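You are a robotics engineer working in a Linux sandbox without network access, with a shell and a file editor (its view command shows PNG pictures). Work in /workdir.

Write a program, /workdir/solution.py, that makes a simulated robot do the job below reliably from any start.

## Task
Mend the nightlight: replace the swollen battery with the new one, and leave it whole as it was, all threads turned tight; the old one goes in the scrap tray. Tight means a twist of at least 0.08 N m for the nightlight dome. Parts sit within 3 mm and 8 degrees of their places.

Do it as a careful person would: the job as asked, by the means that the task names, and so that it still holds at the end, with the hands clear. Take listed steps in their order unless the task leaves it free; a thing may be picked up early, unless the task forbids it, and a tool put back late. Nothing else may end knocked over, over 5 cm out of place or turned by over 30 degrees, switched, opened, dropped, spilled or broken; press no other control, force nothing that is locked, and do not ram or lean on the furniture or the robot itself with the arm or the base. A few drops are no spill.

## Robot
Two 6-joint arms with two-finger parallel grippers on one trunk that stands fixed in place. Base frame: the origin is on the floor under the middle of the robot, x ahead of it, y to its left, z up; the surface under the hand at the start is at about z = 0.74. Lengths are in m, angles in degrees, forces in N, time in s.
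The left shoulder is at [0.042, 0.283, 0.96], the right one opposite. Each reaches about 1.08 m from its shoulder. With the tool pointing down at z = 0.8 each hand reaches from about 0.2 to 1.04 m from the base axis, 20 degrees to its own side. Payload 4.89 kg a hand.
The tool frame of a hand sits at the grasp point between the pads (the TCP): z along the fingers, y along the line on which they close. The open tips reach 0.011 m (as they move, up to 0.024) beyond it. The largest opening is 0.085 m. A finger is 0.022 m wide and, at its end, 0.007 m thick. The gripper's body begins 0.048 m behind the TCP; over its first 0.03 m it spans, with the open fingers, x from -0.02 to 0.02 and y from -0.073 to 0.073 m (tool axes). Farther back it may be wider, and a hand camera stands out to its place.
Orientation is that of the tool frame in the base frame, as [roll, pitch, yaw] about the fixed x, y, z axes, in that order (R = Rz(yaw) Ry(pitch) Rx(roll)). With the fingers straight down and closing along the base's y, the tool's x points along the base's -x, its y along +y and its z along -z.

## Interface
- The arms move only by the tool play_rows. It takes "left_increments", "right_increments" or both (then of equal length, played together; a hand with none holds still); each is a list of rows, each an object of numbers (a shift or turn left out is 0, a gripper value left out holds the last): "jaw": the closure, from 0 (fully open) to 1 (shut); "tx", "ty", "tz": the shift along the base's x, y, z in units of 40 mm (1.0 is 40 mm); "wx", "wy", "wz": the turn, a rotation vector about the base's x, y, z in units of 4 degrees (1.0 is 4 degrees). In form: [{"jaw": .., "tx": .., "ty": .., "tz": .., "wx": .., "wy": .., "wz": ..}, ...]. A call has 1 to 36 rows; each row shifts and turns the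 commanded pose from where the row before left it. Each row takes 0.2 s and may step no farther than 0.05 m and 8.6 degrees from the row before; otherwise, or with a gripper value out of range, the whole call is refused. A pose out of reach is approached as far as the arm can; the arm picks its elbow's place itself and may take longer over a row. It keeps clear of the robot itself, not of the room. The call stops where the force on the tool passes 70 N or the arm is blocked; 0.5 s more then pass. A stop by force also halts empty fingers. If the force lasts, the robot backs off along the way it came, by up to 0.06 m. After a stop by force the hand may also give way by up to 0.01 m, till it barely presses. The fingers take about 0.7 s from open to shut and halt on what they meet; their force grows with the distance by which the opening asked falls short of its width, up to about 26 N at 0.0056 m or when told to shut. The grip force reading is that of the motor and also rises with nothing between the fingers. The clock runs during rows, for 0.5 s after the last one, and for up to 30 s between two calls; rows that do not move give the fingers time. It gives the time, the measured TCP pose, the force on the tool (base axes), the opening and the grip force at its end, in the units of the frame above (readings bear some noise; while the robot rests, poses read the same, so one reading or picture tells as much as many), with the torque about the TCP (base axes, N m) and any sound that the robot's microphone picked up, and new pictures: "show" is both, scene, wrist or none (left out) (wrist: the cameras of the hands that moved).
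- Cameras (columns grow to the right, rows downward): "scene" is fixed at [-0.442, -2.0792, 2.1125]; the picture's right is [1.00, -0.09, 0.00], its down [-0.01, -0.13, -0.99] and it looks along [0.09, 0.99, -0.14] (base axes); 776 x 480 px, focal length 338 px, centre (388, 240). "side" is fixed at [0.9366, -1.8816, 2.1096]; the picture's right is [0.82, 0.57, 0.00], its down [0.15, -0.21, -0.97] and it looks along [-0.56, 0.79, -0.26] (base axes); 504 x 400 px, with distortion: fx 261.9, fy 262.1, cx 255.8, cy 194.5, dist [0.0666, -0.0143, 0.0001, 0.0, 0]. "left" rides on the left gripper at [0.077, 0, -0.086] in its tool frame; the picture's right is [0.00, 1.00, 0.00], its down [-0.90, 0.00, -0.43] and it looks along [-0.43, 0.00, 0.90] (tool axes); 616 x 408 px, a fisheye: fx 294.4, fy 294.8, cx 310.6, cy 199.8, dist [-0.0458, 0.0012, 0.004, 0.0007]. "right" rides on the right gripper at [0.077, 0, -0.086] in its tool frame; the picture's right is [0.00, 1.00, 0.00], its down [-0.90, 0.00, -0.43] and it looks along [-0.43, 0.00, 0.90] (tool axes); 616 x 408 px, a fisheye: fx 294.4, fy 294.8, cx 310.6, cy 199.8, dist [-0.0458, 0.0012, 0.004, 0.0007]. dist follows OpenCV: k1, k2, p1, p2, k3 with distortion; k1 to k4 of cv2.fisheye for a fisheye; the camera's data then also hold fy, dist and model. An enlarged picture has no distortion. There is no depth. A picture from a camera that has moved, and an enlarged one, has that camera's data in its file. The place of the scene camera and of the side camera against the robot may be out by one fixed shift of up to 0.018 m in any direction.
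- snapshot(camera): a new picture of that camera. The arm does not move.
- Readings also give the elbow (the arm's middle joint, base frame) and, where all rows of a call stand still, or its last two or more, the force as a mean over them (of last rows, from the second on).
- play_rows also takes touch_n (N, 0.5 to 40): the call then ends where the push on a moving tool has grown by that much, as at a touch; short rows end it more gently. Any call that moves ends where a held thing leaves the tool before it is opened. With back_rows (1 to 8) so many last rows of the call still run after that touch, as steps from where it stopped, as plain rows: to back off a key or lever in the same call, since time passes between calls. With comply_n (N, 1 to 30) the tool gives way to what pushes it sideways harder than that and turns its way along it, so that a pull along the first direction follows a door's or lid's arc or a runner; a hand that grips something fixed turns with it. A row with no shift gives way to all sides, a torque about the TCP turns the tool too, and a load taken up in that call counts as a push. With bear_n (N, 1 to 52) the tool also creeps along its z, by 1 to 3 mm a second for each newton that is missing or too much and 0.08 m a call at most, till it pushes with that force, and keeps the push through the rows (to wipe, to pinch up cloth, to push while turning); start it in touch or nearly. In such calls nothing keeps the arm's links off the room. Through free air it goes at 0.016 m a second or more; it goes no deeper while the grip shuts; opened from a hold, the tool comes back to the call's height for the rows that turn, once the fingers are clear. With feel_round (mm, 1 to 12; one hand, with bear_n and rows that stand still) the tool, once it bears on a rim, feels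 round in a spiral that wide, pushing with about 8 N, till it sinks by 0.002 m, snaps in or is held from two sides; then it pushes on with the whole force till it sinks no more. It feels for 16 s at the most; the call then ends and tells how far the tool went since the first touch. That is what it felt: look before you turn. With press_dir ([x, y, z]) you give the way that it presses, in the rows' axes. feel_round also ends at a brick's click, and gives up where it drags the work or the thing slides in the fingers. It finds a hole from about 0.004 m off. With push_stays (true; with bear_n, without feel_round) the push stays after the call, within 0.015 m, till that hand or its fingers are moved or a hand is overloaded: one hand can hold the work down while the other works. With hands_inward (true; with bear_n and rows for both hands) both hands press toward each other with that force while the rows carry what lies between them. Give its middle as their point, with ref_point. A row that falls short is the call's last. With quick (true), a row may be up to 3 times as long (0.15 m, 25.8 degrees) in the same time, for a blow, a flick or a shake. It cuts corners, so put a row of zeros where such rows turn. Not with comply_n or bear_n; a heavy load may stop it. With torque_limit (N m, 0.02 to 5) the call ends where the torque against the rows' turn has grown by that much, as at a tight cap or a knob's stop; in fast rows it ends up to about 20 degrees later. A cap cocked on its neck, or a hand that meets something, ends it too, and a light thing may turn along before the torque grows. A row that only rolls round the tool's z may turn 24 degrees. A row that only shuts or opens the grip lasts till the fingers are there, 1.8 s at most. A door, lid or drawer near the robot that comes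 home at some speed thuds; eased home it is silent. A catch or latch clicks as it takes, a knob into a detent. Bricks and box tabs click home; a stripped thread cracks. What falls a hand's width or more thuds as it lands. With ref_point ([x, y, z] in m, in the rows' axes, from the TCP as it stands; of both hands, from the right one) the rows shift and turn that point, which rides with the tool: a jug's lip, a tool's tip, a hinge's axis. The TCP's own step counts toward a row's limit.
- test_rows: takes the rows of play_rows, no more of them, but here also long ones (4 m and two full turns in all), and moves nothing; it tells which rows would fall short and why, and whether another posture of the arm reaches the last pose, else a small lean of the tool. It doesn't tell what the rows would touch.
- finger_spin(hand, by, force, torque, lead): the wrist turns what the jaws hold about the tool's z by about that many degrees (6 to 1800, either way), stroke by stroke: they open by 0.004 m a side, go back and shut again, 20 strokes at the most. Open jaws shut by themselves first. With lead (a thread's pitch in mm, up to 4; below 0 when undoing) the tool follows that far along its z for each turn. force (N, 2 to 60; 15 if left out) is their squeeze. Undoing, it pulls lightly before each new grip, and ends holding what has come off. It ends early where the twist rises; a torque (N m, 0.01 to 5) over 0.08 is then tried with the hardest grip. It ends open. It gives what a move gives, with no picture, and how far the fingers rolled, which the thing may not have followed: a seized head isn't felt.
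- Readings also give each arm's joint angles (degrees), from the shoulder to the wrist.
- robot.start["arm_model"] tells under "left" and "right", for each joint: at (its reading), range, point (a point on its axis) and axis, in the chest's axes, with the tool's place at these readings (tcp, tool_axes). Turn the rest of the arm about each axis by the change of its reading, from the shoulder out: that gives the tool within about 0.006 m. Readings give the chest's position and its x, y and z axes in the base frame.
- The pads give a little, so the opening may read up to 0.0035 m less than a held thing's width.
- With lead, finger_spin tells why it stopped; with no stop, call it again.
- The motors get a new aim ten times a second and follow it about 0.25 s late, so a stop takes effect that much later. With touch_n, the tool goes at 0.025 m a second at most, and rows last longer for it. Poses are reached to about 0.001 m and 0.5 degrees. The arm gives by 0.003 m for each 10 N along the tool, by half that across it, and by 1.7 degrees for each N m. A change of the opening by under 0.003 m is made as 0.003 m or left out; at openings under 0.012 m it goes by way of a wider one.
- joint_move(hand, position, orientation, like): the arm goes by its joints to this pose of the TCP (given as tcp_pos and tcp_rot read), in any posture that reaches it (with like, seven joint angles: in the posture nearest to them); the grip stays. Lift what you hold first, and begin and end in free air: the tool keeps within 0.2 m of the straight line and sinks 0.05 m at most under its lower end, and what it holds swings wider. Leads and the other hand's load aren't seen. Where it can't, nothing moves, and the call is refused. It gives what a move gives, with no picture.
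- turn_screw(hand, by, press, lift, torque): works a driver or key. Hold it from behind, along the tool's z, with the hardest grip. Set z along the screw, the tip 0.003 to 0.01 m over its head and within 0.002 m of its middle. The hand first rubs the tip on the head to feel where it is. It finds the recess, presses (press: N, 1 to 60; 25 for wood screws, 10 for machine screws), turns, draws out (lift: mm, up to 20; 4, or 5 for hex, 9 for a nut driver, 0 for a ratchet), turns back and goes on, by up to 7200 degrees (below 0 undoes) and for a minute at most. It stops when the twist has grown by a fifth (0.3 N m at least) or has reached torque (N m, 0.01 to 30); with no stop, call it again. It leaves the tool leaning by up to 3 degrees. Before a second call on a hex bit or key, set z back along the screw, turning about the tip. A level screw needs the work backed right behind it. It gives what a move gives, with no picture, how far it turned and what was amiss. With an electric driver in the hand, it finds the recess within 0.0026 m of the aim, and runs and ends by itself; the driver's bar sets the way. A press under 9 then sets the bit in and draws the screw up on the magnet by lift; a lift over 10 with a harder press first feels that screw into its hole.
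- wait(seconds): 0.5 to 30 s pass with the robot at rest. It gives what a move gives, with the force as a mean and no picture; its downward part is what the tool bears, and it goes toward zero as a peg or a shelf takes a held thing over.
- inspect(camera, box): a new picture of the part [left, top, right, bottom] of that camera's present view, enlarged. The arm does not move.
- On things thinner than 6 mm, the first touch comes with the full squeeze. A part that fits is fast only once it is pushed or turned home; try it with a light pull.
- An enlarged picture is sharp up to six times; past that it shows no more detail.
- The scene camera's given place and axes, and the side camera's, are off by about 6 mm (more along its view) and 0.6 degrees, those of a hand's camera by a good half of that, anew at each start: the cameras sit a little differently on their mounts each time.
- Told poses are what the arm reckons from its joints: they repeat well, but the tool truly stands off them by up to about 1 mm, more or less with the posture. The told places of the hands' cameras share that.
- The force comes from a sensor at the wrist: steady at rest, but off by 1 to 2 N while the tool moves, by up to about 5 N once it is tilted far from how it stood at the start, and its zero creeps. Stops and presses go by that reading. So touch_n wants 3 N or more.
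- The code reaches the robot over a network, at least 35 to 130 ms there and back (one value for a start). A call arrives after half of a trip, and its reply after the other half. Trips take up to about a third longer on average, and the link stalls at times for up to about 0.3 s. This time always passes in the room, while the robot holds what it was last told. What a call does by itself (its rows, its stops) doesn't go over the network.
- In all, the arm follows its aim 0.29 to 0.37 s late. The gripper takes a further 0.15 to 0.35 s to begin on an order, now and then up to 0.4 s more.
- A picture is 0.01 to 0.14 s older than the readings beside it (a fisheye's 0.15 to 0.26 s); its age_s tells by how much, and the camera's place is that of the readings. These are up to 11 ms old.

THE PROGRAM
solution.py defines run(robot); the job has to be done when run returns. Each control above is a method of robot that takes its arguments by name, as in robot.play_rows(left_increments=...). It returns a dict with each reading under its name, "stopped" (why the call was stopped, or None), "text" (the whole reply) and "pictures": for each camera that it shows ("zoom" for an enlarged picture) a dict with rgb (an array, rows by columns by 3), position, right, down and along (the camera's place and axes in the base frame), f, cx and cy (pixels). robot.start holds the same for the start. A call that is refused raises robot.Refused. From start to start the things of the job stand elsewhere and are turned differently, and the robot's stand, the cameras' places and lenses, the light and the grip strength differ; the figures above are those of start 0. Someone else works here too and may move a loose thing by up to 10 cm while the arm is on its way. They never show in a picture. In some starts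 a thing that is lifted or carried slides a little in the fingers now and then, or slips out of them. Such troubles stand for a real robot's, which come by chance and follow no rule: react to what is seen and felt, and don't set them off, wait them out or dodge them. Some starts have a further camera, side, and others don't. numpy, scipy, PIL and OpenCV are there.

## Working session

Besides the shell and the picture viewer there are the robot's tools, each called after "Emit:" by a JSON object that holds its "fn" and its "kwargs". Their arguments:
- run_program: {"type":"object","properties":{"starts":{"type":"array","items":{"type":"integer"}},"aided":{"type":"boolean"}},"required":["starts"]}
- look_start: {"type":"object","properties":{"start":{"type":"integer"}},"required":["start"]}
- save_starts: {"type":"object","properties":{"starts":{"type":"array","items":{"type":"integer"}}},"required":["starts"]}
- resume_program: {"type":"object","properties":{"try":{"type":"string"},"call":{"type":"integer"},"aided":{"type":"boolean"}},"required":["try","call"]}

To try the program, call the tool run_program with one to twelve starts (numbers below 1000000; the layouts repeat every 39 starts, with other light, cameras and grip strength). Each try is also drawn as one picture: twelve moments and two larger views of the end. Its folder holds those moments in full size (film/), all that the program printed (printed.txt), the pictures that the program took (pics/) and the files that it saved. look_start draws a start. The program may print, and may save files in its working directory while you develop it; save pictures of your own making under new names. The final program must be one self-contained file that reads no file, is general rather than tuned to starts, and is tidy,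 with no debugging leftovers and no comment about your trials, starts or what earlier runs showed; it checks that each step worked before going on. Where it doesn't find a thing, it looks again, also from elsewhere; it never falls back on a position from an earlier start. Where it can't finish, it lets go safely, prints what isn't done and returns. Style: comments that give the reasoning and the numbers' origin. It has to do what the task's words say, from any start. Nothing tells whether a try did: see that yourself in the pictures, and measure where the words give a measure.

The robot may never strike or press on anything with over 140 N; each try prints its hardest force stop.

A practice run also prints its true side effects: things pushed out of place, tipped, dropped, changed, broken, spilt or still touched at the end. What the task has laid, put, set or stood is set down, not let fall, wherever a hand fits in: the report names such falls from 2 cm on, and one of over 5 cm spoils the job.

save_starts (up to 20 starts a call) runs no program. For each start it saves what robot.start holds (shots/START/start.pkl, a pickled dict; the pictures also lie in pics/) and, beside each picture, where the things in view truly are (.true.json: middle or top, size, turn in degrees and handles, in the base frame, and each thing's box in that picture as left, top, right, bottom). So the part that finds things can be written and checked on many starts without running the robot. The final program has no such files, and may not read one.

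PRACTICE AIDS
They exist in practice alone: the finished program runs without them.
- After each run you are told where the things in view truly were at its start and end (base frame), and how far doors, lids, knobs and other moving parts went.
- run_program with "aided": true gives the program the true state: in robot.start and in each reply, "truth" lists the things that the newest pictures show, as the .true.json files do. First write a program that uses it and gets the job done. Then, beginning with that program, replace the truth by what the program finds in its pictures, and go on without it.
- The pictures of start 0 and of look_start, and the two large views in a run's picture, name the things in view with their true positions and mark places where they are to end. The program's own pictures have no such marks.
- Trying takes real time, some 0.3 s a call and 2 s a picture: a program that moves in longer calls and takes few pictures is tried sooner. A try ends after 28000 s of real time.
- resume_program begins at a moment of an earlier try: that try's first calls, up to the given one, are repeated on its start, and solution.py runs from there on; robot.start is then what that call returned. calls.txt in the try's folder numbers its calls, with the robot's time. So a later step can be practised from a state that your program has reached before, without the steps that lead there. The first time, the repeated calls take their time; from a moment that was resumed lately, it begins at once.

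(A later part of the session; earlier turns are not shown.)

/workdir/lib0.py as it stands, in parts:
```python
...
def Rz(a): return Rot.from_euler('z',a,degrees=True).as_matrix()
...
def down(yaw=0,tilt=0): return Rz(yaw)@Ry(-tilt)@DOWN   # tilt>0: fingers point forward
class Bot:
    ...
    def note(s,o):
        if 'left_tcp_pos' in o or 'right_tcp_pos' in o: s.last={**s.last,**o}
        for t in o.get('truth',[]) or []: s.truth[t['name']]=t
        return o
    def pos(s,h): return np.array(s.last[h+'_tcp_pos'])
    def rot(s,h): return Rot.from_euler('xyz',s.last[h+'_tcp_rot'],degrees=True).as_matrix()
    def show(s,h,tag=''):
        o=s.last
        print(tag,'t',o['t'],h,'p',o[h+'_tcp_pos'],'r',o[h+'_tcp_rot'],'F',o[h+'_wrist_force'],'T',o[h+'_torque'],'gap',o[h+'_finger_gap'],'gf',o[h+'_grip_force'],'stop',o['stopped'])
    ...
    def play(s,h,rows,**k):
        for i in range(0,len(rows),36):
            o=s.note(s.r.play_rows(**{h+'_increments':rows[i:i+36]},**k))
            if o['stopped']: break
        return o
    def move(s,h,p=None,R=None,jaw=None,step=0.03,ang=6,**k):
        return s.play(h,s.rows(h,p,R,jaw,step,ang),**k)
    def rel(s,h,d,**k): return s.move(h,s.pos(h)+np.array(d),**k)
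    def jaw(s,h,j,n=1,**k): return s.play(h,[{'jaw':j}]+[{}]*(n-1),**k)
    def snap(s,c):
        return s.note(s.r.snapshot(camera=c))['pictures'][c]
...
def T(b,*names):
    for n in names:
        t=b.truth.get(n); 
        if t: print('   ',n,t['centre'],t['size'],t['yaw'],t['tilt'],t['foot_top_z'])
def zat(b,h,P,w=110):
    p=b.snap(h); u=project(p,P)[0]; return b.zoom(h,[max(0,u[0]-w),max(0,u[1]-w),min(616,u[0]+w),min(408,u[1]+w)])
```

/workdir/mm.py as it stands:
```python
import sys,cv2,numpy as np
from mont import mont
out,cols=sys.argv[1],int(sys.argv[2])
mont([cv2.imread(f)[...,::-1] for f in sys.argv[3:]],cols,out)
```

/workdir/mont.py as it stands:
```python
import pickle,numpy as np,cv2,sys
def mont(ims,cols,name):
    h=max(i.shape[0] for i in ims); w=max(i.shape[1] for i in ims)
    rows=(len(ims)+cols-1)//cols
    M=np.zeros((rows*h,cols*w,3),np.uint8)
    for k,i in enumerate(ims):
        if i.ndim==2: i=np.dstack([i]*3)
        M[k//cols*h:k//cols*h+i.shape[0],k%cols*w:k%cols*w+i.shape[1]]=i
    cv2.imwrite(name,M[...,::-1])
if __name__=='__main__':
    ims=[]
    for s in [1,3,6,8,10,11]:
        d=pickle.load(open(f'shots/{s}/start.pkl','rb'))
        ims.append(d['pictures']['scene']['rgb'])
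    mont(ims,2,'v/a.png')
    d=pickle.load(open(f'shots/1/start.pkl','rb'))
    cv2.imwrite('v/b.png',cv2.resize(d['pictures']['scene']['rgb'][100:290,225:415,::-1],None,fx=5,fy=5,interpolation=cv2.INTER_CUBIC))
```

Emit:
{"fn": "resume_program", "kwargs": {"try": "runs/008_start0", "call": 81, "aided": true}}

```text
start 0: the program ran to its end; ended at 201 s after 43 calls; force stops 0; side effects: lamp battery is still touched; picture: runs/009_start0/film.png
truly, at the start (base frame, m): nightlight base middle [0.814, -0.039, 0.782], turned -108.0 degrees; prism lens middle [0.824, -0.042, 0.851], turned -108.0 degrees; new battery middle [0.817, 0.286, 0.753], turned -87.0 degrees; light board middle [0.824, -0.042, 0.83], turned -108.0 degrees; nightlight dome middle [0.824, -0.042, 0.842], turned -108.0 degrees; lamp scrap top [0.802, -0.331, 0.744], turned -62.0 degrees; scrap tray middle [0.802, -0.331, 0.746], turned -62.0 degrees; spares tray middle [0.817, 0.286, 0.746], turned -87.0 degrees
truly, at the end (base frame, m): nightlight base middle [0.812, -0.039, 0.782], turned -108.0 degrees; prism lens middle [0.812, -0.19, 0.756], turned -1.0 degrees; new battery middle [0.822, -0.043, 0.851], turned -108.0 degrees; light board middle [0.931, -0.19, 0.754], turned -108.0 degrees; nightlight dome middle [0.68, -0.25, 0.799], turned -107.0 degrees; swollen battery middle [0.802, -0.331, 0.753], turned -108.0 degrees; lamp scrap top [0.802, -0.331, 0.744], turned -62.0 degrees; scrap tray middle [0.802, -0.331, 0.746], turned -62.0 degrees; nightlight leaflet middle [1.023, 0.124, 0.873], turned -89.0 degrees; spares tray middle [0.817, 0.286, 0.746], turned -87.0 degrees
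 t 156.1 right p [0.8235, -0.0423, 0.8199] r [179.7, 0.2, -108.2] F [-0.2, -0.4, 0.1] T [0.05, -0.03, 0.0] gap 0.0554 gf 0.1 stop None
 t 157.9 right p [0.8231, -0.0421, 0.8201] r [179.6, 0.2, -108.2] F [-0.1, -0.1, 0.2] T [0.0, -0.01, -0.02] gap 0.0338 gf 25.9 stop None
    swollen battery [0.823, -0.042, 0.802] [0.05, 0.034, 0.018] -108.0 0 [0.793, 0.811]
 t 158.8 right p [0.8235, -0.0422, 0.8203] r [179.5, 0.2, -108.2] F [-0.6, -0.2, -4.3] T [0.11, -0.03, 0.01] gap 0.0338 gf 24.7 stop None
 t 159.6 right p [0.8235, -0.0423, 0.822] r [179.6, 0.2, -108.2] F [-1.2, -0.5, -6.6] T [0.1, -0.12, 0.01] gap 0.0338 gf 25.3 stop None
 t 160.5 right p [0.8235, -0.0422, 0.8229] r [179.5, 0.2, -108.2] F [-1.1, -0.7, -8.3] T [0.08, -0.11, 0.0] gap 0.0338 gf 25.4 stop None
 t 161.3 right p [0.8235, -0.0423, 0.8258] r [179.6, 0.2, -108.2] F [-0.5, -0.6, -8.1] T [0.1, -0.02, 0.0] gap 0.0338 gf 25.4 stop None
 t 162.3 right p [0.8235, -0.0423, 0.8302] r [179.6, 0.2, -108.2] F [-0.8, -0.6, -0.3] T [0.1, -0.09, 0.0] gap 0.0338 gf 25.0 stop None
 t 163.2 right p [0.8237, -0.0422, 0.8324] r [179.6, 0.2, -108.2] F [-0.2, -0.7, -0.2] T [0.1, -0.03, 0.0] gap 0.0338 gf 25.5 stop None
 t 164.2 right p [0.8237, -0.0423, 0.8729] r [179.6, 0.2, -108.2] F [0.3, 0.2, -0.5] T [-0.02, 0.04, 0.0] gap 0.0338 gf 25.4 stop None
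    swollen battery [0.824, -0.042, 0.855] [0.05, 0.034, 0.018] -108.0 0 [0.846, 0.864]
    nightlight base [0.812, -0.039, 0.783] [0.108, 0.13, 0.085] -108.0 0 [0.74, 0.825]
 t 170.3 right p [0.8026, -0.331, 0.7711] r [179.6, 0.2, -108.2] F [-0.5, -0.1, 0.3] T [0.01, -0.08, 0.02] gap 0.0338 gf 25.1 stop stopped in row 6 (right hand): the force on the tool changed by as much as was asked; the commanded pose now lies on the row's line, as far along as the tool got
    swollen battery [0.802, -0.331, 0.753] [0.05, 0.034, 0.018] -108.0 0 [0.744, 0.762]
 t 194.8 left p [0.8168, 0.2866, 0.7706] r [179.7, 0.1, 93.1] F [0.3, -0.5, 0.8] T [0.08, 0.03, -0.03] gap 0.0554 gf 0.0 stop None
 t 196.9 left p [0.8168, 0.2867, 0.7708] r [179.7, 0.1, 93.1] F [0.3, -0.4, 0.9] T [0.07, 0.02, -0.03] gap 0.0338 gf 25.7 stop None
 t 198.3 left p [0.8165, 0.2867, 0.8707] r [179.7, 0.1, 93.1] F [0.9, 0.2, -0.8] T [-0.01, 0.12, -0.01] gap 0.0338 gf 25.6 stop None
    new battery [0.822, -0.043, 0.851] [0.05, 0.034, 0.018] -108.0 0 [0.842, 0.86]
    nightlight base [0.812, -0.039, 0.782] [0.108, 0.13, 0.085] -108.0 0 [0.74, 0.825]
```

```bash
cd /workdir; head -9 runs/009_start0/printed.txt; tail -1 runs/009_start0/calls.txt; python3 mm.py v/a.png 4 $(ls runs/009_start0/pics/*zoom.png); python3 -c "
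import cv2; a=cv2.imread('v/a.png'); cv2.imwrite('v/a.png',cv2.resize(a,None,fx=.7,fy=.7,interpolation=cv2.INTER_AREA))"
```

```text
 t 156.1 right p [0.8235, -0.0423, 0.8199] r [179.7, 0.2, -108.2] F [-0.2, -0.4, 0.1] T [0.05, -0.03, 0.0] gap 0.0554 gf 0.1 stop None
 t 157.9 right p [0.8231, -0.0421, 0.8201] r [179.6, 0.2, -108.2] F [-0.1, -0.1, 0.2] T [0.0, -0.01, -0.02] gap 0.0338 gf 25.9 stop None
    swollen battery [0.823, -0.042, 0.802] [0.05, 0.034, 0.018] -108.0 0 [0.793, 0.811]
 t 158.8 right p [0.8235, -0.0422, 0.8203] r [179.5, 0.2, -108.2] F [-0.6, -0.2, -4.3] T [0.11, -0.03, 0.01] gap 0.0338 gf 24.7 stop None
 t 159.6 right p [0.8235, -0.0423, 0.822] r [179.6, 0.2, -108.2] F [-1.2, -0.5, -6.6] T [0.1, -0.12, 0.01] gap 0.0338 gf 25.3 stop None
 t 160.5 right p [0.8235, -0.0422, 0.8229] r [179.5, 0.2, -108.2] F [-1.1, -0.7, -8.3] T [0.08, -0.11, 0.0] gap 0.0338 gf 25.4 stop None
 t 161.3 right p [0.8235, -0.0423, 0.8258] r [179.6, 0.2, -108.2] F [-0.5, -0.6, -8.1] T [0.1, -0.02, 0.0] gap 0.0338 gf 25.4 stop None
 t 162.3 right p [0.8235, -0.0423, 0.8302] r [179.6, 0.2, -108.2] F [-0.8, -0.6, -0.3] T [0.1, -0.09, 0.0] gap 0.0338 gf 25.0 stop None
 t 163.2 right p [0.8237, -0.0422, 0.8324] r [179.6, 0.2, -108.2] F [-0.2, -0.7, -0.2] T [0.1, -0.03, 0.0] gap 0.0338 gf 25.5 stop None
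124 201.3 s inspect
```

View /workdir/v/a.png

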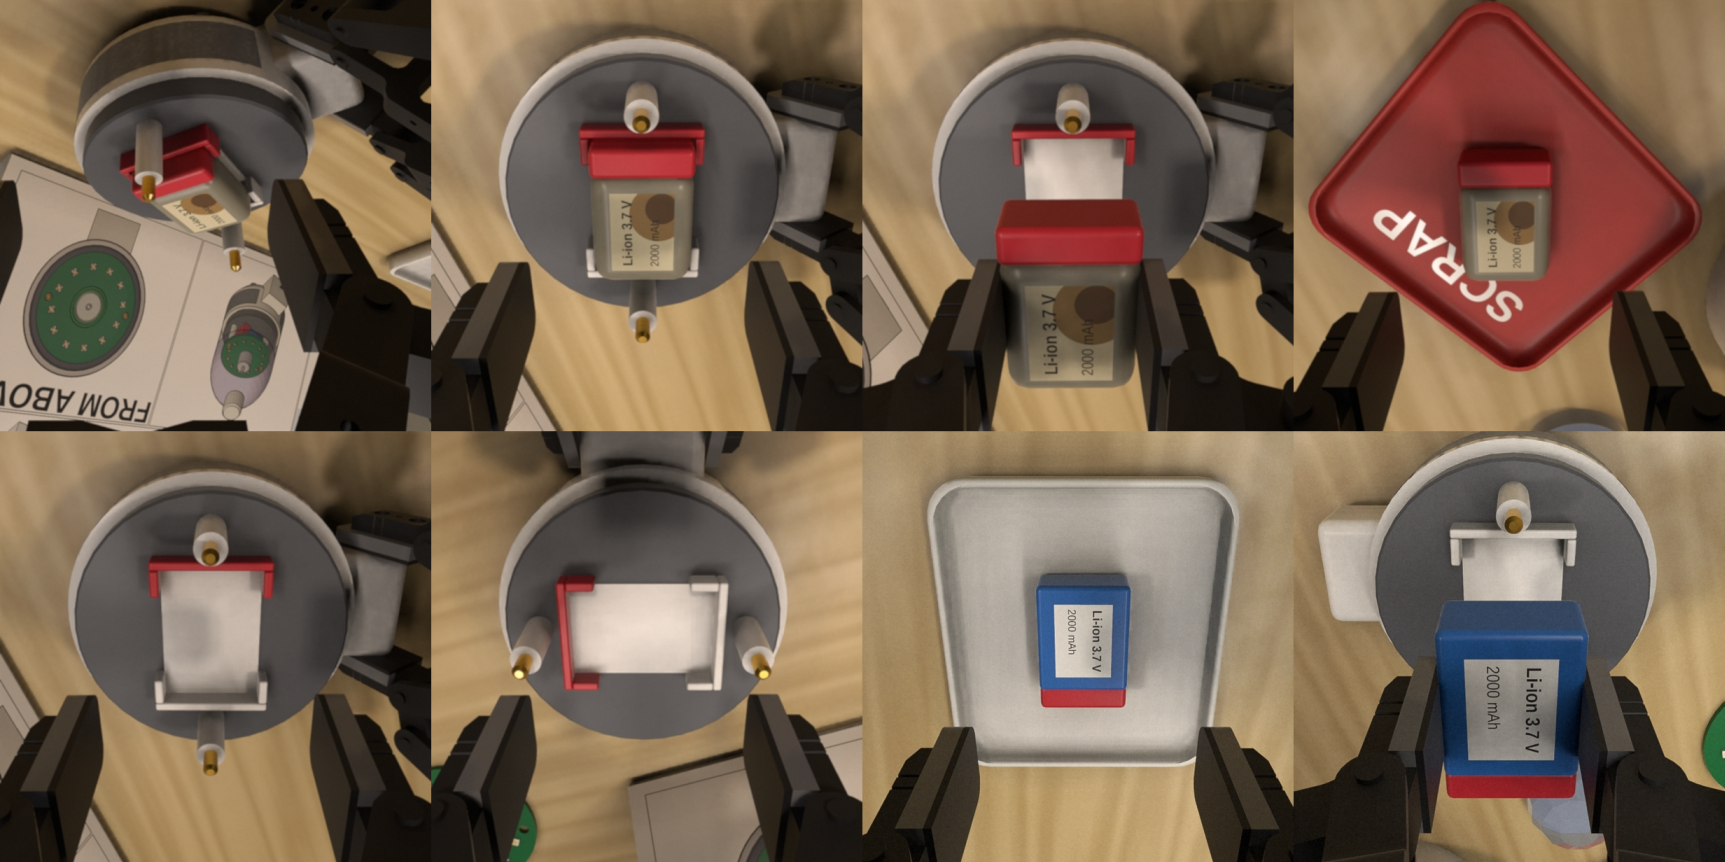

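```bash
cd /workdir; cat >> lib0.py <<'E'
def steps(b,h,z0,z1,dz=0.001,fmax=15,xy=None):
    p=b.pos(h); out=[]
    if xy is None: xy=p[:2]
    b.move(h,[xy[0],xy[1],z0],step=0.01)
    for k in range(int(round((z0-z1)/dz))):
        o=b.play(h,[{'tz':-dz/0.04}])
        f=o[h+'_wrist_force']
        out.append(f"{o[h+'_tcp_pos'][2]:.4f}:{f[0]:.0f},{f[1]:.0f},{f[2]:.1f}"+''.join(' '+l for l in o['text'].split('\n') if 'sound' in l or 'heard' in l or 'stopped' in l))
        if f[2]>fmax: break
    print(' | '.join(out))
E
cat > e1.py <<'E'
def run(robot):
    b=Bot(robot)
    b.note(robot.wait(seconds=0.5))
    D=np.array([0.8227,-0.0423,0])
    steps(b,'left',0.832,0.812,xy=D[:2]+[0.0005,0.0005],fmax=22); b.snap('left'); T(b,'new battery','nightlight base')
    b.jaw('left',0.35); b.rel('left',[0,0,0.06]); zat(b,'left',[D[0],D[1],0.80]);T(b,'new battery','nightlight base')
    b.move('left',[0.7,0.25,0.95],down(0))
    b.move('right',[0.931,-0.19,0.83],down(-18),jaw=0.5); b.move('right',[0.931,-0.19,0.7675],touch_n=4); b.jaw('right',1);b.show('right')
    b.rel('right',[0,0,0.1]); b.move('right',[D[0],D[1],0.87],down(-18)); zat(b,'right',[D[0],D[1],0.83]);T(b,'light board','nightlight base')
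    steps(b,'right',0.856,0.838,xy=D[:2]); b.snap('right');T(b,'light board','nightlight base')
    b.jaw('right',0.5); b.rel('right',[0,0,0.06]); zat(b,'right',[D[0],D[1],0.80]);T(b,'light board','nightlight base','prism lens')
    L=b.truth['prism lens']['centre']
    b.move('right',[L[0],L[1],0.86],down(60),jaw=0.1); b.move('right',[L[0],L[1],0.7605],touch_n=4); b.jaw('right',1);b.show('right')
    b.rel('right',[0,0,0.125]); b.move('right',[D[0],D[1],0.88],down(-18)); zat(b,'right',[D[0],D[1],0.85]);T(b,'prism lens')
    steps(b,'right',0.869,0.85,xy=D[:2]); b.snap('right');T(b,'prism lens','nightlight base')
    b.jaw('right',0.1); b.rel('right',[0,0,0.06]); zat(b,'right',[D[0],D[1],0.80]);T(b,'light board','nightlight base','prism lens')
    G=np.array([D[0],D[1],0.766])+Rz(-18)@[-0.070,0,0]
    R=down(-18,35)
    b.move('right',[0.68,-0.25,0.93],down(90),jaw=0.3)
    b.move('left',G-R[:,2]*0.08+[0,0,0.04],R,jaw=0.15); b.move('left',G-R[:,2]*0.05,R); b.move('left',G,R,touch_n=6);b.jaw('left',1); b.show('left')
    b.move('right',[0.68,-0.25,0.8625],touch_n=4);b.jaw('right',1);b.show('right')
    b.move('right',[0.68,-0.25,1.0]);b.move('right',[D[0],D[1],1.0]); b.snap('right'); T(b,'nightlight dome','nightlight base')
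E
cat lib0.py e1.py > solution.py
```

```text
(no output)
```

Emit:
{"fn": "resume_program", "kwargs": {"try": "runs/009_start0", "call": 124, "aided": true}}

```text
start 0: the program ran to its end; ended at 316 s after 101 calls; force stops 0; side effects: lamp base is still touched; lamp dome is still touched; picture: runs/010_start0/film.png
truly, at the start (base frame, m): nightlight base middle [0.814, -0.039, 0.782], turned -108.0 degrees; prism lens middle [0.824, -0.042, 0.851], turned -108.0 degrees; new battery middle [0.817, 0.286, 0.753], turned -87.0 degrees; light board middle [0.824, -0.042, 0.83], turned -108.0 degrees; nightlight dome middle [0.824, -0.042, 0.842], turned -108.0 degrees; lamp scrap top [0.802, -0.331, 0.744], turned -62.0 degrees; scrap tray middle [0.802, -0.331, 0.746], turned -62.0 degrees; spares tray middle [0.817, 0.286, 0.746], turned -87.0 degrees
truly, at the end (base frame, m): nightlight base middle [0.812, -0.039, 0.783], turned -108.0 degrees; prism lens middle [0.823, -0.042, 0.852], turned -79.0 degrees; new battery middle [0.822, -0.042, 0.803], turned -108.0 degrees; light board middle [0.822, -0.042, 0.831], turned -108.0 degrees; nightlight dome middle [0.823, -0.043, 0.936], turned -104.0 degrees; swollen battery middle [0.802, -0.331, 0.753], turned -108.0 degrees; lamp scrap top [0.802, -0.331, 0.744], turned -62.0 degrees; nightlight leaflet middle [1.023, 0.124, 0.873], turned -89.0 degrees; spares tray middle [0.817, 0.286, 0.746], turned -87.0 degrees; scrap tray middle [0.802, -0.331, 0.746], turned -62.0 degrees
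35.1 right p [0.9307, -0.1898, 0.7672] r [-179.8, 0.0, 162.0] F [-0.5, -0.4, 0.9] T [0.06, -0.06, 0.01] gap 0.0241 gf 26.0 stop None
    light board [0.823, -0.042, 0.857] [0.088, 0.088, 0.028] -108.0 0 [0.843, 0.872]
    nightlight base [0.812, -0.039, 0.782] [0.108, 0.13, 0.085] -108.0 0 [0.74, 0.825]
0.8546:-1,-0,0.3 | 0.8534:-0,0,-0.3 | 0.8535:-0,0,0.1 | 0.8522:-0,0,0.0 | 0.8517:1,-0,1.0 | 0.8513:2,-0,2.5 | 0.8490:0,-1,0.1 | 0.8480:0,-2,-0.3 | 0.8471:-0,-0,0.1 | 0.8458:-0,-0,-0.2 | 0.8447:0,-0,0.4 | 0.8445:0,0,2.3 | 0.8445:0,0,2.8 | 0.8444:-0,0,4.8 | 0.8444:-1,0,6.5 | 0.8443:-1,-0,8.3 | 0.8443:1,-0,9.8 | 0.8443:-2,-0,11.5
    light board [0.822, -0.042, 0.831] [0.088, 0.088, 0.028] -108.0 0 [0.817, 0.845]
    nightlight base [0.812, -0.039, 0.782] [0.108, 0.13, 0.085] -108.0 0 [0.74, 0.825]
    light board [0.822, -0.042, 0.831] [0.088, 0.088, 0.028] -108.0 0 [0.817, 0.845]
    nightlight base [0.812, -0.039, 0.782] [0.108, 0.13, 0.085] -108.0 0 [0.74, 0.825]
    prism lens [0.812, -0.19, 0.756] [0.054, 0.054, 0.032] -1.0 0 [0.74, 0.772]
 t 268.1 right p [0.812, -0.1899, 0.7605] r [179.9, -0.1, -120.3] F [0.0, -0.9, 2.8] T [0.11, 0.0, 0.0] gap 0.054 gf 26.1 stop None
    prism lens [0.823, -0.041, 0.876] [0.054, 0.054, 0.032] -79.0 0 [0.86, 0.892]
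0.8678:0,0,0.1 | 0.8666:-0,-0,0.1 | 0.8655:-0,-0,0.2 | 0.8656:-0,-0,0.2 | 0.8644:-0,-0,0.0 | 0.8633:-0,-0,-0.1 | 0.8619:-0,0,-0.1 | 0.8609:-0,-0,-0.1 | 0.8598:0,-0,0.1 | 0.8586:-0,0,0.0 | 0.8586:-0,-0,-0.1 | 0.8575:-0,0,0.0 | 0.8570:-0,0,1.6 | 0.8570:-0,0,4.3 | 0.8569:-1,-0,6.0 | 0.8569:-1,-0,7.8 | 0.8569:-2,-0,9.2 | 0.8568:-2,-1,11.0 | 0.8568:1,-0,13.0
    prism lens [0.823, -0.042, 0.852] [0.054, 0.054, 0.032] -79.0 0 [0.836, 0.868]
    nightlight base [0.812, -0.039, 0.782] [0.108, 0.13, 0.085] -108.0 0 [0.74, 0.825]
    light board [0.822, -0.042, 0.831] [0.088, 0.088, 0.028] -108.0 0 [0.817, 0.845]
    nightlight base [0.812, -0.039, 0.782] [0.108, 0.13, 0.085] -108.0 0 [0.74, 0.825]
    prism lens [0.823, -0.042, 0.852] [0.054, 0.054, 0.032] -79.0 0 [0.836, 0.868]
 t 306.6 left p [0.756, -0.0213, 0.7661] r [-180.0, 35.3, 162.0] F [2.0, -0.1, 1.7] T [0.1, 0.08, -0.11] gap 0.0439 gf 26.1 stop None
 t 312.0 right p [0.6797, -0.2496, 0.8632] r [-179.8, 0.0, -90.1] F [-0.2, -0.4, 0.6] T [0.06, -0.05, 0.01] gap 0.0317 gf 25.9 stop None
    nightlight dome [0.823, -0.042, 0.936] [0.108, 0.108, 0.119] -104.0 0 [0.877, 0.996]
    nightlight base [0.812, -0.039, 0.783] [0.108, 0.13, 0.085] -108.0 0 [0.74, 0.825]
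```

```bash
cd /workdir; head -5 runs/010_start0/printed.txt; tail -1 runs/010_start0/calls.txt; python3 mm.py v/a.png 3 $(ls runs/010_start0/pics/*zoom.png); python3 -c "
import cv2; a=cv2.imread('v/a.png'); cv2.imwrite('v/a.png',cv2.resize(a,None,fx=.7,fy=.7,interpolation=cv2.INTER_AREA))"
```

```text
0.8308:1,-1,-0.5 | 0.8295:1,-0,-0.3 | 0.8283:0,-0,-0.2 | 0.8272:0,-0,0.1 | 0.8268:0,0,1.2 | 0.8251:0,-0,-0.2 | 0.8245:1,2,0.8 | 0.8232:1,0,0.0 | 0.8221:0,-0,0.3 | 0.8221:0,0,0.3 | 0.8212:0,-0,1.5 | 0.8211:-0,0,4.8 | 0.8211:-0,0,4.9 | 0.8210:-1,0,6.6 | 0.8210:-1,1,8.2 | 0.8210:-2,1,9.7 | 0.8209:-2,1,11.5 | 0.8209:-3,1,13.2 | 0.8209:-3,1,15.1 | 0.8208:-3,1,16.6
    new battery [0.823, -0.043, 0.803] [0.05, 0.034, 0.018] -108.0 0 [0.794, 0.812]
    nightlight base [0.812, -0.039, 0.782] [0.108, 0.13, 0.085] -108.0 0 [0.74, 0.825]
    new battery [0.823, -0.043, 0.803] [0.05, 0.034, 0.018] -108.0 0 [0.794, 0.812]
    nightlight base [0.812, -0.039, 0.782] [0.108, 0.13, 0.085] -108.0 0 [0.74, 0.825]
225 316.2 s snapshot
```

View /workdir/v/a.png

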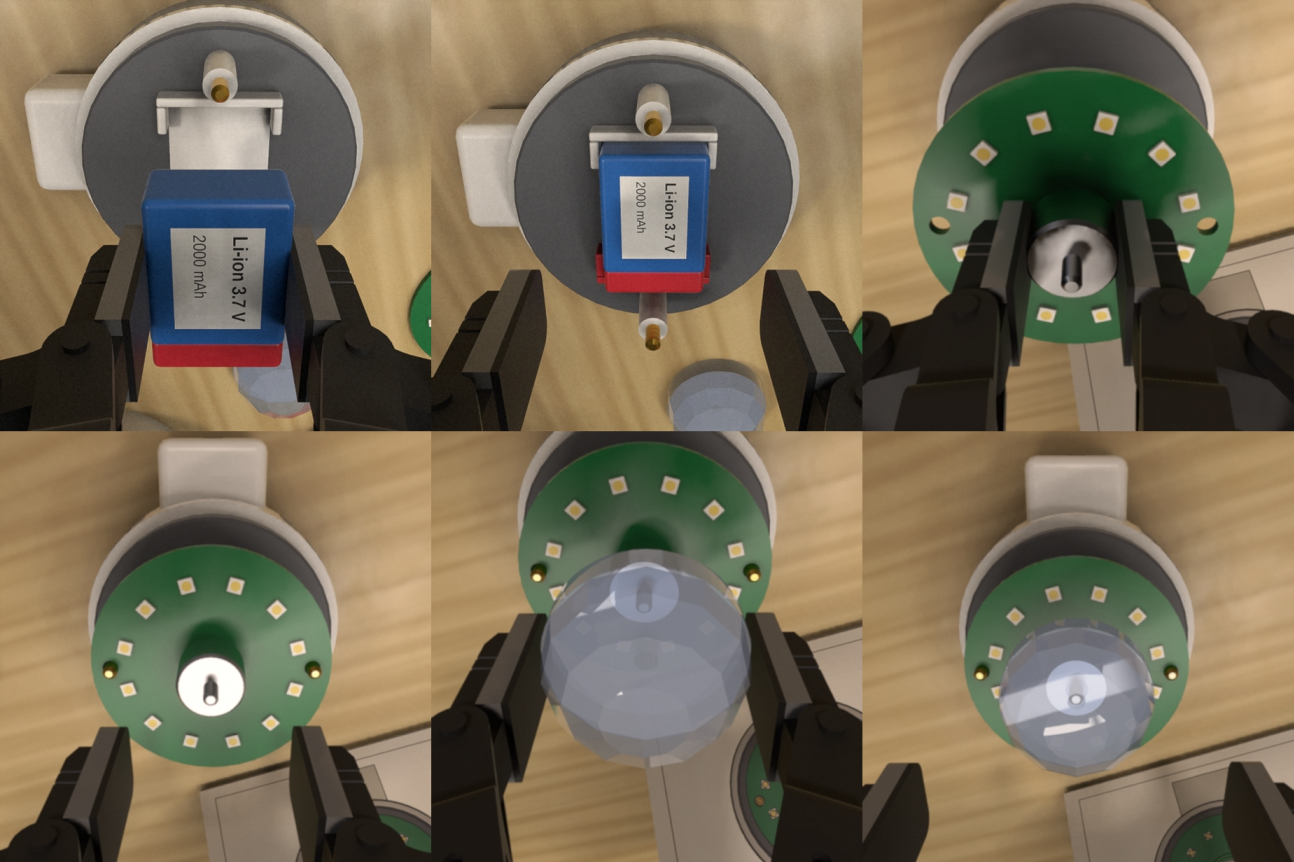

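```bash
cd /workdir; cat >> lib0.py <<'E'
def extra(o):
    return [l for l in o['text'].split('\n') if not l.startswith(('t:','left_','right_','chest','head'))]
E
cat > e1.py <<'E'
def run(robot):
    b=Bot(robot)
    b.note(robot.wait(seconds=0.5))
    D=np.array([0.8227,-0.0423,0])
    b.move('left',[D[0],D[1],0.83]); b.move('left',[D[0],D[1],0.815],touch_n=5,step=0.001); b.show('left')
    for k in range(16):
        o=b.play('left',[{'tz':-0.002/0.04}]); print(o['left_tcp_pos'],o['left_wrist_force'],extra(o))
        if o['left_wrist_force'][2]>38: break
    b.snap('left'); T(b,'new battery','nightlight base')
    for k in range(20):
        o=b.play('left',[{'tz':0.002/0.04}]); print(o['left_tcp_pos'],o['left_wrist_force'],extra(o))
        if o['left_tcp_pos'][2]>0.824: break
    b.snap('left'); T(b,'new battery','nightlight base')
E
cat lib0.py e1.py > solution.py
```

```text
(no output)
```

Emit:
{"fn": "resume_program", "kwargs": {"try": "runs/009_start0", "call": 124, "aided": true}}

```text
start 0: the program ran to its end; ended at 233 s after 36 calls; force stops 0; side effects: lamp battery is still touched; picture: runs/011_start0/film.png
truly, at the start (base frame, m): nightlight base middle [0.814, -0.039, 0.782], turned -108.0 degrees; prism lens middle [0.824, -0.042, 0.851], turned -108.0 degrees; new battery middle [0.817, 0.286, 0.753], turned -87.0 degrees; light board middle [0.824, -0.042, 0.83], turned -108.0 degrees; nightlight dome middle [0.824, -0.042, 0.842], turned -108.0 degrees; lamp scrap top [0.802, -0.331, 0.744], turned -62.0 degrees; scrap tray middle [0.802, -0.331, 0.746], turned -62.0 degrees; spares tray middle [0.817, 0.286, 0.746], turned -87.0 degrees
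truly, at the end (base frame, m): nightlight base middle [0.811, -0.039, 0.782], turned -108.0 degrees; prism lens middle [0.812, -0.19, 0.756], turned -1.0 degrees; new battery middle [0.822, -0.042, 0.81], turned -108.0 degrees; light board middle [0.931, -0.19, 0.754], turned -108.0 degrees; nightlight dome middle [0.68, -0.25, 0.799], turned -107.0 degrees; swollen battery middle [0.802, -0.331, 0.753], turned -108.0 degrees; lamp scrap top [0.802, -0.331, 0.744], turned -62.0 degrees; scrap tray middle [0.802, -0.331, 0.746], turned -62.0 degrees; nightlight leaflet middle [1.023, 0.124, 0.873], turned -89.0 degrees; spares tray middle [0.817, 0.286, 0.746], turned -87.0 degrees
 about the tool's z of: [90.0, -260.0]"]
[0.8233, -0.0421, 0.8166] [-4.9, 3.8, 29.6] ["left joints allow a turn about the tool's z of: [90.0, -260.0]"]
[0.8233, -0.0421, 0.8166] [-5.4, 3.9, 33.2] ["left joints allow a turn about the tool's z of: [90.0, -260.0]"]
[0.8233, -0.0421, 0.8166] [-6.0, 4.1, 36.8] ["left joints allow a turn about the tool's z of: [90.0, -260.0]"]
[0.8233, -0.0421, 0.8165] [-6.4, 4.2, 38.7] ["left joints allow a turn about the tool's z of: [90.0, -260.0]"]
    new battery [0.823, -0.042, 0.802] [0.05, 0.034, 0.018] -108.0 0 [0.793, 0.811]
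    nightlight base [0.813, -0.039, 0.782] [0.108, 0.13, 0.085] -108.0 0 [0.74, 0.825]
[0.8233, -0.0421, 0.8165] [-5.8, 4.0, 36.9] ["left joints allow a turn about the tool's z of: [90.0, -260.0]"]
[0.8234, -0.0421, 0.8165] [-5.2, 3.7, 33.2] ["left joints allow a turn about the tool's z of: [90.0, -260.0]"]
[0.8234, -0.0422, 0.8165] [-5.1, 3.9, 30.5] ["left joints allow a turn about the tool's z of: [90.0, -260.0]"]
[0.8234, -0.0422, 0.8165] [-4.1, 3.2, 26.4] ["left joints allow a turn about the tool's z of: [90.0, -260.0]"]
[0.8234, -0.0422, 0.8165] [-3.7, 2.7, 23.0] ["left joints allow a turn about the tool's z of: [90.0, -260.0]"]
[0.8234, -0.0422, 0.8165] [-2.6, 2.5, 19.7] ["left joints allow a turn about the tool's z of: [90.0, -260.0]"]
[0.8234, -0.0422, 0.8165] [-2.3, 2.6, 16.2] ["left joints allow a turn about the tool's z of: [90.0, -260.0]"]
[0.8234, -0.0422, 0.8165] [-1.3, 1.5, 12.5] ["left joints allow a turn about the tool's z of: [90.0, -260.0]"]
[0.8234, -0.0422, 0.8165] [-0.6, 1.7, 9.0] ["left joints allow a turn about the tool's z of: [90.0, -260.0]"]
[0.8234, -0.0422, 0.8165] [-0.3, 1.0, 5.9] ["left joints allow a turn about the tool's z of: [90.0, -260.0]"]
[0.8234, -0.0422, 0.8165] [0.4, 0.3, 1.9] ["left joints allow a turn about the tool's z of: [90.0, -260.0]"]
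[0.8234, -0.0422, 0.8166] [0.8, -0.3, -2.7] ["left joints allow a turn about the tool's z of: [90.0, -260.0]"]
[0.8236, -0.042, 0.8193] [0.6, -0.2, -4.5] ["left joints allow a turn about the tool's z of: [90.0, -260.0]"]
[0.8237, -0.0422, 0.8211] [0.6, -0.5, -4.6] ["left joints allow a turn about the tool's z of: [90.0, -260.0]"]
[0.8226, -0.0423, 0.8241] [0.2, -0.3, -0.7] ["left joints allow a turn about the tool's z of: [90.0, -260.0]", 'heard: pop']
    new battery [0.822, -0.042, 0.81] [0.05, 0.034, 0.018] -108.0 0 [0.801, 0.819]
    nightlight base [0.811, -0.039, 0.782] [0.108, 0.13, 0.085] -108.0 0 [0.74, 0.825]
```

```bash
cd /workdir; head -14 runs/011_start0/printed.txt | cut -c1-260; sed -i "s/if not l.startswith(('t:','left_','right_','chest','head'))/if not l.startswith(('t:','left_','right_','chest','head ')) and 'joints allow' not in l/" lib0.py
```

```text
 t 205.4 left p [0.8236, -0.0419, 0.8266] r [-180.0, 0.3, 72.1] F [0.8, 0.5, 0.8] T [0.02, 0.12, 0.0] gap 0.0338 gf 25.9 stop stopped in row 8 (left hand): the force on the tool changed by as much as was asked; the commanded pose now lies on the row's line, as
[0.8236, -0.042, 0.8266] [-0.4, 3.2, 4.4] ["left joints allow a turn about the tool's z of: [90.0, -260.0]"]
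[0.8237, -0.0421, 0.8266] [-1.6, 3.7, 7.0] ["left joints allow a turn about the tool's z of: [90.0, -260.0]"]
[0.8232, -0.0419, 0.8212] [0.0, 3.0, 2.8] ["left joints allow a turn about the tool's z of: [90.0, -260.0]"]
[0.8234, -0.042, 0.8211] [-1.0, 3.3, 5.2] ["left joints allow a turn about the tool's z of: [90.0, -260.0]"]
[0.8236, -0.0421, 0.821] [-1.7, 4.0, 8.3] ["left joints allow a turn about the tool's z of: [90.0, -260.0]"]
[0.8236, -0.0421, 0.8209] [-2.5, 2.3, 11.6] ["left joints allow a turn about the tool's z of: [90.0, -260.0]"]
[0.8236, -0.0421, 0.8209] [-4.1, 5.1, 14.9] ["left joints allow a turn about the tool's z of: [90.0, -260.0]"]
[0.8235, -0.0421, 0.8208] [-1.0, 2.2, 17.3] ["left joints allow a turn about the tool's z of: [90.0, -260.0]"]
[0.8234, -0.0415, 0.8197] [-4.0, 5.6, 20.6] ["left joints allow a turn about the tool's z of: [90.0, -260.0]", 'heard: snap']
[0.8234, -0.0415, 0.8197] [-4.6, 6.1, 24.0] ["left joints allow a turn about the tool's z of: [90.0, -260.0]"]
[0.8234, -0.0415, 0.8196] [-5.2, 6.1, 27.6] ["left joints allow a turn about the tool's z of: [90.0, -260.0]"]
[0.8233, -0.042, 0.8173] [-5.6, 5.3, 27.2] ["left joints allow a turn about the tool's z of: [90.0, -260.0]"]
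[0.8233, -0.0421, 0.8166] [-4.9, 3.8, 29.6] ["left joints allow a turn about the tool's z of: [90.0, -260.0]"]
```

```bash
cd /workdir; python3 - <<'E'
s=open('lib0.py').read()
s=s.replace("        return o\n    def pos","        if o.get('heard') or 'heard' in o.get('text',''): print('   HEARD',repr(o.get('heard')),o.get('t'))\n        return o\n    def pos")
s+='''
def press(b,h,fmax,dz=0.002):
    out=[]
    for k in range(20):
        o=b.play(h,[{'tz':-dz/0.04}]); f=o[h+'_wrist_force']
        out.append(f"{o[h+'_tcp_pos'][2]:.4f}:{f[0]:.0f},{f[1]:.0f},{f[2]:.1f} {o.get('heard','')}")
        if f[2]>fmax: break
    print(' | '.join(out))
    b.play(h,[{'tz':f[2]*0.00058/0.04/3}]*3); b.show(h,'relaxed')
'''
open('lib0.py','w').write(s)
E
cat > e1.py <<'E'
def run(robot):
    b=Bot(robot)
    b.note(robot.wait(seconds=0.5))
    D=np.array([0.8227,-0.0423,0])
    b.move('left',[D[0]+0.0005,D[1]+0.0005,0.83]); press(b,'left',8)
    b.jaw('left',0.35); b.rel('left',[0,0,0.03]); b.jaw('left',0.9); b.move('left',[D[0],D[1],0.83],touch_n=4); b.show('left'); press(b,'left',32)
    b.rel('left',[0,0,0.06]); b.snap('left');T(b,'new battery','nightlight base')
    b.move('left',[0.7,0.25,0.95],down(0))
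    b.move('right',[0.931,-0.19,0.83],down(-18),jaw=0.5); b.move('right',[0.931,-0.19,0.7675],touch_n=4); b.jaw('right',1)
    b.rel('right',[0,0,0.1]); b.move('right',[D[0],D[1],0.87],down(-18)); b.move('right',[D[0],D[1],0.852])
    press(b,'right',32); b.snap('right');T(b,'light board','nightlight base')
    b.jaw('right',0.5); b.rel('right',[0,0,0.06]); b.snap('right');T(b,'light board','nightlight base','prism lens')
    L=b.truth['prism lens']['centre']
    b.move('right',[L[0],L[1],0.86],down(60),jaw=0.1); b.move('right',[L[0],L[1],0.7605],touch_n=4); b.jaw('right',1);b.show('right')
    b.rel('right',[0,0,0.125]); b.move('right',[D[0],D[1],0.88],down(-18)); b.move('right',[D[0],D[1],0.862])
    press(b,'right',22); b.snap('right');T(b,'prism lens','nightlight base')
    b.jaw('right',0.1); b.rel('right',[0,0,0.05]); b.jaw('right',0.9); b.move('right',[D[0],D[1],0.885],touch_n=4); b.show('right'); press(b,'right',32)
    b.rel('right',[0,0,0.03]); b.snap('right');T(b,'light board','nightlight base','prism lens')
    G=np.array([D[0],D[1],0.766])+Rz(-18)@[-0.070,0,0]
    R=down(-18,35)
    b.move('right',[0.68,-0.25,0.93],down(90),jaw=0.3)
    b.move('left',G-R[:,2]*0.08+[0,0,0.04],R,jaw=0.15); b.move('left',G-R[:,2]*0.05,R); b.move('left',G,R,touch_n=6);b.jaw('left',1); b.show('left')
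    b.move('right',[0.68,-0.25,0.8625],touch_n=4);b.jaw('right',1);b.show('right')
    b.move('right',[0.68,-0.25,1.0]);b.move('right',[D[0],D[1],1.0]); b.snap('right'); T(b,'nightlight dome','nightlight base')
    b.move('right',[D[0],D[1],0.92]); press(b,'right',5,0.001); b.snap('right'); T(b,'nightlight dome','nightlight base')
E
cat lib0.py e1.py > solution.py
```

```text
(no output)
```

Emit:
{"fn": "resume_program", "kwargs": {"try": "runs/009_start0", "call": 124, "aided": true}}

```text
start 0: the program ran to its end; ended at 348 s after 125 calls; force stops 0; side effects: lamp base is still touched; lamp dome is still touched; picture: runs/012_start0/film.png
truly, at the start (base frame, m): nightlight base middle [0.814, -0.039, 0.782], turned -108.0 degrees; prism lens middle [0.824, -0.042, 0.851], turned -108.0 degrees; new battery middle [0.817, 0.286, 0.753], turned -87.0 degrees; light board middle [0.824, -0.042, 0.83], turned -108.0 degrees; nightlight dome middle [0.824, -0.042, 0.842], turned -108.0 degrees; lamp scrap top [0.802, -0.331, 0.744], turned -62.0 degrees; scrap tray middle [0.802, -0.331, 0.746], turned -62.0 degrees; spares tray middle [0.817, 0.286, 0.746], turned -87.0 degrees
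truly, at the end (base frame, m): nightlight base middle [0.813, -0.039, 0.783], turned -108.0 degrees; prism lens middle [0.823, -0.043, 0.851], turned -77.0 degrees; new battery middle [0.824, -0.042, 0.802], turned -108.0 degrees; light board middle [0.823, -0.042, 0.83], turned -108.0 degrees; nightlight dome middle [0.823, -0.042, 0.846], turned -107.0 degrees; swollen battery middle [0.802, -0.331, 0.753], turned -108.0 degrees; lamp scrap top [0.802, -0.331, 0.744], turned -62.0 degrees; nightlight leaflet middle [1.023, 0.124, 0.873], turned -89.0 degrees; spares tray middle [0.817, 0.286, 0.746], turned -87.0 degrees; scrap tray middle [0.802, -0.331, 0.746], turned -62.0 degrees
.4  | 0.8444:-2,-1,18.2  | 0.8427:-1,-1,17.9  | 0.8401:-2,-2,18.5  | 0.8398:-3,-2,21.1  | 0.8398:-4,-2,24.8 
relaxed t 290.0 right p [0.8238, -0.0425, 0.84] r [-179.8, -0.1, 162.2] F [2.4, -0.3, 0.8] T [0.04, -0.13, -0.01] gap 0.0536 gf 24.7 stop None
    prism lens [0.822, -0.042, 0.851] [0.054, 0.054, 0.032] -79.0 0 [0.835, 0.867]
    nightlight base [0.812, -0.039, 0.783] [0.108, 0.13, 0.085] -108.0 0 [0.74, 0.825]
 t 295.8 right p [0.8226, -0.0424, 0.8914] r [-179.9, -0.1, 162.3] F [-1.2, -0.6, 1.6] T [0.11, -0.11, 0.01] gap 0.0094 gf 0.1 stop stopped in row 1 (right hand): the force on the tool changed by as much as was asked; the commanded pose now lies on the row's line, as far along as the tool got
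0.8914:-1,-0,4.2  | 0.8914:-2,-1,7.5  | 0.8913:-3,-2,11.2  | 0.8913:-3,-1,14.6  | 0.8913:-4,-1,17.6  | 0.8912:-5,-0,21.2  | 0.8913:-5,-1,24.7  | 0.8913:-5,-1,27.8  | 0.8913:-6,-1,31.6  | 0.8912:-7,-2,34.9 
relaxed t 308.1 right p [0.8225, -0.0422, 0.8915] r [-179.9, 0.0, 162.3] F [-0.2, -0.7, 1.2] T [0.09, -0.01, 0.0] gap 0.0079 gf 0.0 stop stopped in row 3 (right hand): the held thing left the tool; the commanded pose is now the measured one
    light board [0.825, -0.042, 0.83] [0.088, 0.088, 0.028] -108.0 0 [0.816, 0.844]
    nightlight base [0.814, -0.039, 0.782] [0.108, 0.13, 0.085] -108.0 0 [0.74, 0.825]
    prism lens [0.824, -0.043, 0.851] [0.054, 0.054, 0.032] -77.0 0 [0.835, 0.867]
 t 321.8 left p [0.7565, -0.0205, 0.7651] r [-180.0, 35.1, 162.0] F [1.4, -0.2, 2.2] T [0.2, 0.26, 0.02] gap 0.0439 gf 25.6 stop None
 t 327.3 right p [0.6803, -0.2497, 0.8625] r [180.0, -0.1, -90.0] F [-0.8, -0.3, 0.6] T [0.05, -0.01, 0.01] gap 0.0317 gf 25.7 stop None
    nightlight dome [0.823, -0.043, 0.936] [0.108, 0.108, 0.119] -107.0 0 [0.877, 0.996]
    nightlight base [0.814, -0.039, 0.783] [0.108, 0.13, 0.085] -108.0 0 [0.74, 0.825]
0.9195:-1,-1,-0.3  | 0.9193:-0,-0,0.1  | 0.9179:-0,-1,0.2  | 0.9167:-0,0,-0.5  | 0.9165:-0,-0,-0.5  | 0.9150:-0,-0,-0.4  | 0.9137:-0,-0,0.0  | 0.9134:-0,-0,-0.1  | 0.9125:0,-1,0.5  | 0.9110:1,-1,0.0  | 0.9103:2,-0,-0.2  | 0.9092:3,-1,-0.5  | 0.9091:3,-1,1.6  | 0.9090:4,-0,3.2  | 0.9089:4,-1,4.5  | 0.9089:3,-0,8.1 
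relaxed t 347.6 right p [0.8231, -0.0424, 0.9091] r [-179.8, 0.0, -90.0] F [2.3, 0.0, -2.0] T [0.04, -0.48, -0.02] gap 0.0317 gf 25.5 stop None
    nightlight dome [0.823, -0.042, 0.846] [0.108, 0.108, 0.119] -107.0 0 [0.786, 0.906]
    nightlight base [0.813, -0.039, 0.783] [0.108, 0.13, 0.085] -108.0 0 [0.74, 0.826]
```

```bash
cd /workdir; head -c 2600 runs/012_start0/printed.txt; echo; tail -1 runs/012_start0/calls.txt
```

```text
0.8279:1,0,0.8  | 0.8268:-0,1,2.2  | 0.8267:-2,2,5.8  | 0.8221:1,0,0.6  | 0.8211:-0,1,2.5  | 0.8210:-1,1,5.4  | 0.8210:-2,1,8.8 
relaxed t 210.7 left p [0.8234, -0.0421, 0.8212] r [-180.0, -0.1, 72.1] F [0.4, 0.3, 0.8] T [-0.01, 0.03, 0.0] gap 0.0338 gf 25.9 stop None
 t 216.2 left p [0.8226, -0.0427, 0.8371] r [-180.0, -0.1, 72.1] F [0.4, -0.2, 1.5] T [0.02, 0.07, -0.01] gap 0.0083 gf 0.1 stop stopped in row 1 (left hand): the force on the tool changed by as much as was asked; the commanded pose now lies on the row's line, as far along as the tool got
   HEARD 'snap' 221.3
0.8370:0,-0,4.1  | 0.8369:-1,0,7.5  | 0.8369:-1,1,10.3  | 0.8368:-2,1,14.2  | 0.8367:-3,1,17.4  | 0.8360:-4,2,20.0 snap | 0.8360:-4,2,23.1  | 0.8360:-4,3,26.1  | 0.8360:-5,3,29.8  | 0.8359:-5,3,32.9 
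relaxed t 225.9 left p [0.8228, -0.0426, 0.8361] r [180.0, -0.1, 72.1] F [0.6, -0.3, 1.3] T [0.0, 0.03, 0.01] gap 0.0083 gf 0.0 stop None
    new battery [0.823, -0.042, 0.802] [0.05, 0.034, 0.018] -108.0 0 [0.793, 0.811]
    nightlight base [0.812, -0.039, 0.782] [0.108, 0.13, 0.085] -108.0 0 [0.74, 0.825]
   HEARD 'snap' 249.7
0.8514:2,-1,3.3  | 0.8480:1,-0,-0.4  | 0.8470:1,-0,1.0  | 0.8447:-0,-1,2.1  | 0.8446:-1,-1,4.5  | 0.8446:0,-1,7.7  | 0.8445:-2,-1,11.2  | 0.8444:-1,-1,14.1  | 0.8434:-1,-2,16.3 snap | 0.8434:-2,-2,19.6  | 0.8434:-3,-3,23.4  | 0.8434:-4,-3,26.7  | 0.8433:-4,-3,30.1  | 0.8433:-6,-3,33.5 
relaxed t 255.2 right p [0.8231, -0.0423, 0.8433] r [179.8, 0.4, 162.0] F [2.5, -0.4, 0.3] T [0.07, -0.18, 0.02] gap 0.0241 gf 25.5 stop None
    light board [0.822, -0.042, 0.83] [0.088, 0.088, 0.028] -108.0 0 [0.816, 0.844]
    nightlight base [0.812, -0.039, 0.783] [0.108, 0.13, 0.085] -108.0 0 [0.74, 0.825]
    light board [0.822, -0.042, 0.83] [0.088, 0.088, 0.028] -108.0 0 [0.816, 0.844]
    nightlight base [0.812, -0.039, 0.782] [0.108, 0.13, 0.085] -108.0 0 [0.74, 0.825]
    prism lens [0.812, -0.19, 0.756] [0.054, 0.054, 0.032] -1.0 0 [0.74, 0.772]
 t 267.7 right p [0.8126, -0.1894, 0.7607] r [179.6, 0.2, -120.2] F [-0.3, -0.3, 0.4] T [0.03, -0.06, 0.0] gap 0.054 gf 25.5 stop None
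0.8599:-0,-0,0.8  | 0.8575:0,1,-0.6  | 0.8560:-0,-0,1.1  | 0.8560:-1,-0,3.7  | 0.8559:-3,-2,7.7  | 0.8559:-3,-2,10.8  | 0.8557:-4,-2,13.8  | 0.8554:-5,-2,16.9  | 0.8542:-2,-2,18.3  | 0.8523:-2,-2,18.0  | 0.8504:-2,-2,18.4  | 0.8485:-2,-2,18.2  | 0.8460:-2,-2,17.4  | 0.8444:-2,-1,18.2  | 0.8427:-1,-1,17.9  | 0.8401:-2,-2,18.5  | 0.8398:-3,-2,21.1  | 0.8398:-4,-2,24.8 
relaxed t 290.0 right p [0.8238, -0.0425, 0.84] r [-179.8, -0.1, 162.2] F [2.4, -0.3, 0.8] T [0.04, -0.13, -0.01] gap 0.0536 gf 24.7
249 347.7 s snapshot
```

```bash
cd /workdir; cat > e1.py <<'E'
def run(robot):
    b=Bot(robot)
    b.note(robot.wait(seconds=0.5))
    o=b.note(robot.finger_spin(hand='right',by=900,force=25,lead=3,torque=0.15)); print(extra(o)); b.show('right'); print([k for k in o if not k.startswith(('left','right'))])
    b.snap('right'); T(b,'nightlight dome','nightlight base')
    print(b.last['right_joint angles'])
    b.jaw('right',1)
    out=[]
    for k in range(30):
        o=b.play('right',[{'wz':-2/4}]); out.append(f"{o['right_tcp_rot'][2]}:{o['right_torque'][2]}/{o['right_wrist_force'][2]}")
        if k%5==4: b.snap('right'); out.append(f"[{b.truth['nightlight dome']['yaw']},{b.truth['nightlight base']['yaw']}]")
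    print(' '.join(out))
    b.snap('right'); T(b,'nightlight dome','nightlight base')
E
cat lib0.py e1.py > solution.py
```

```text
(no output)
```

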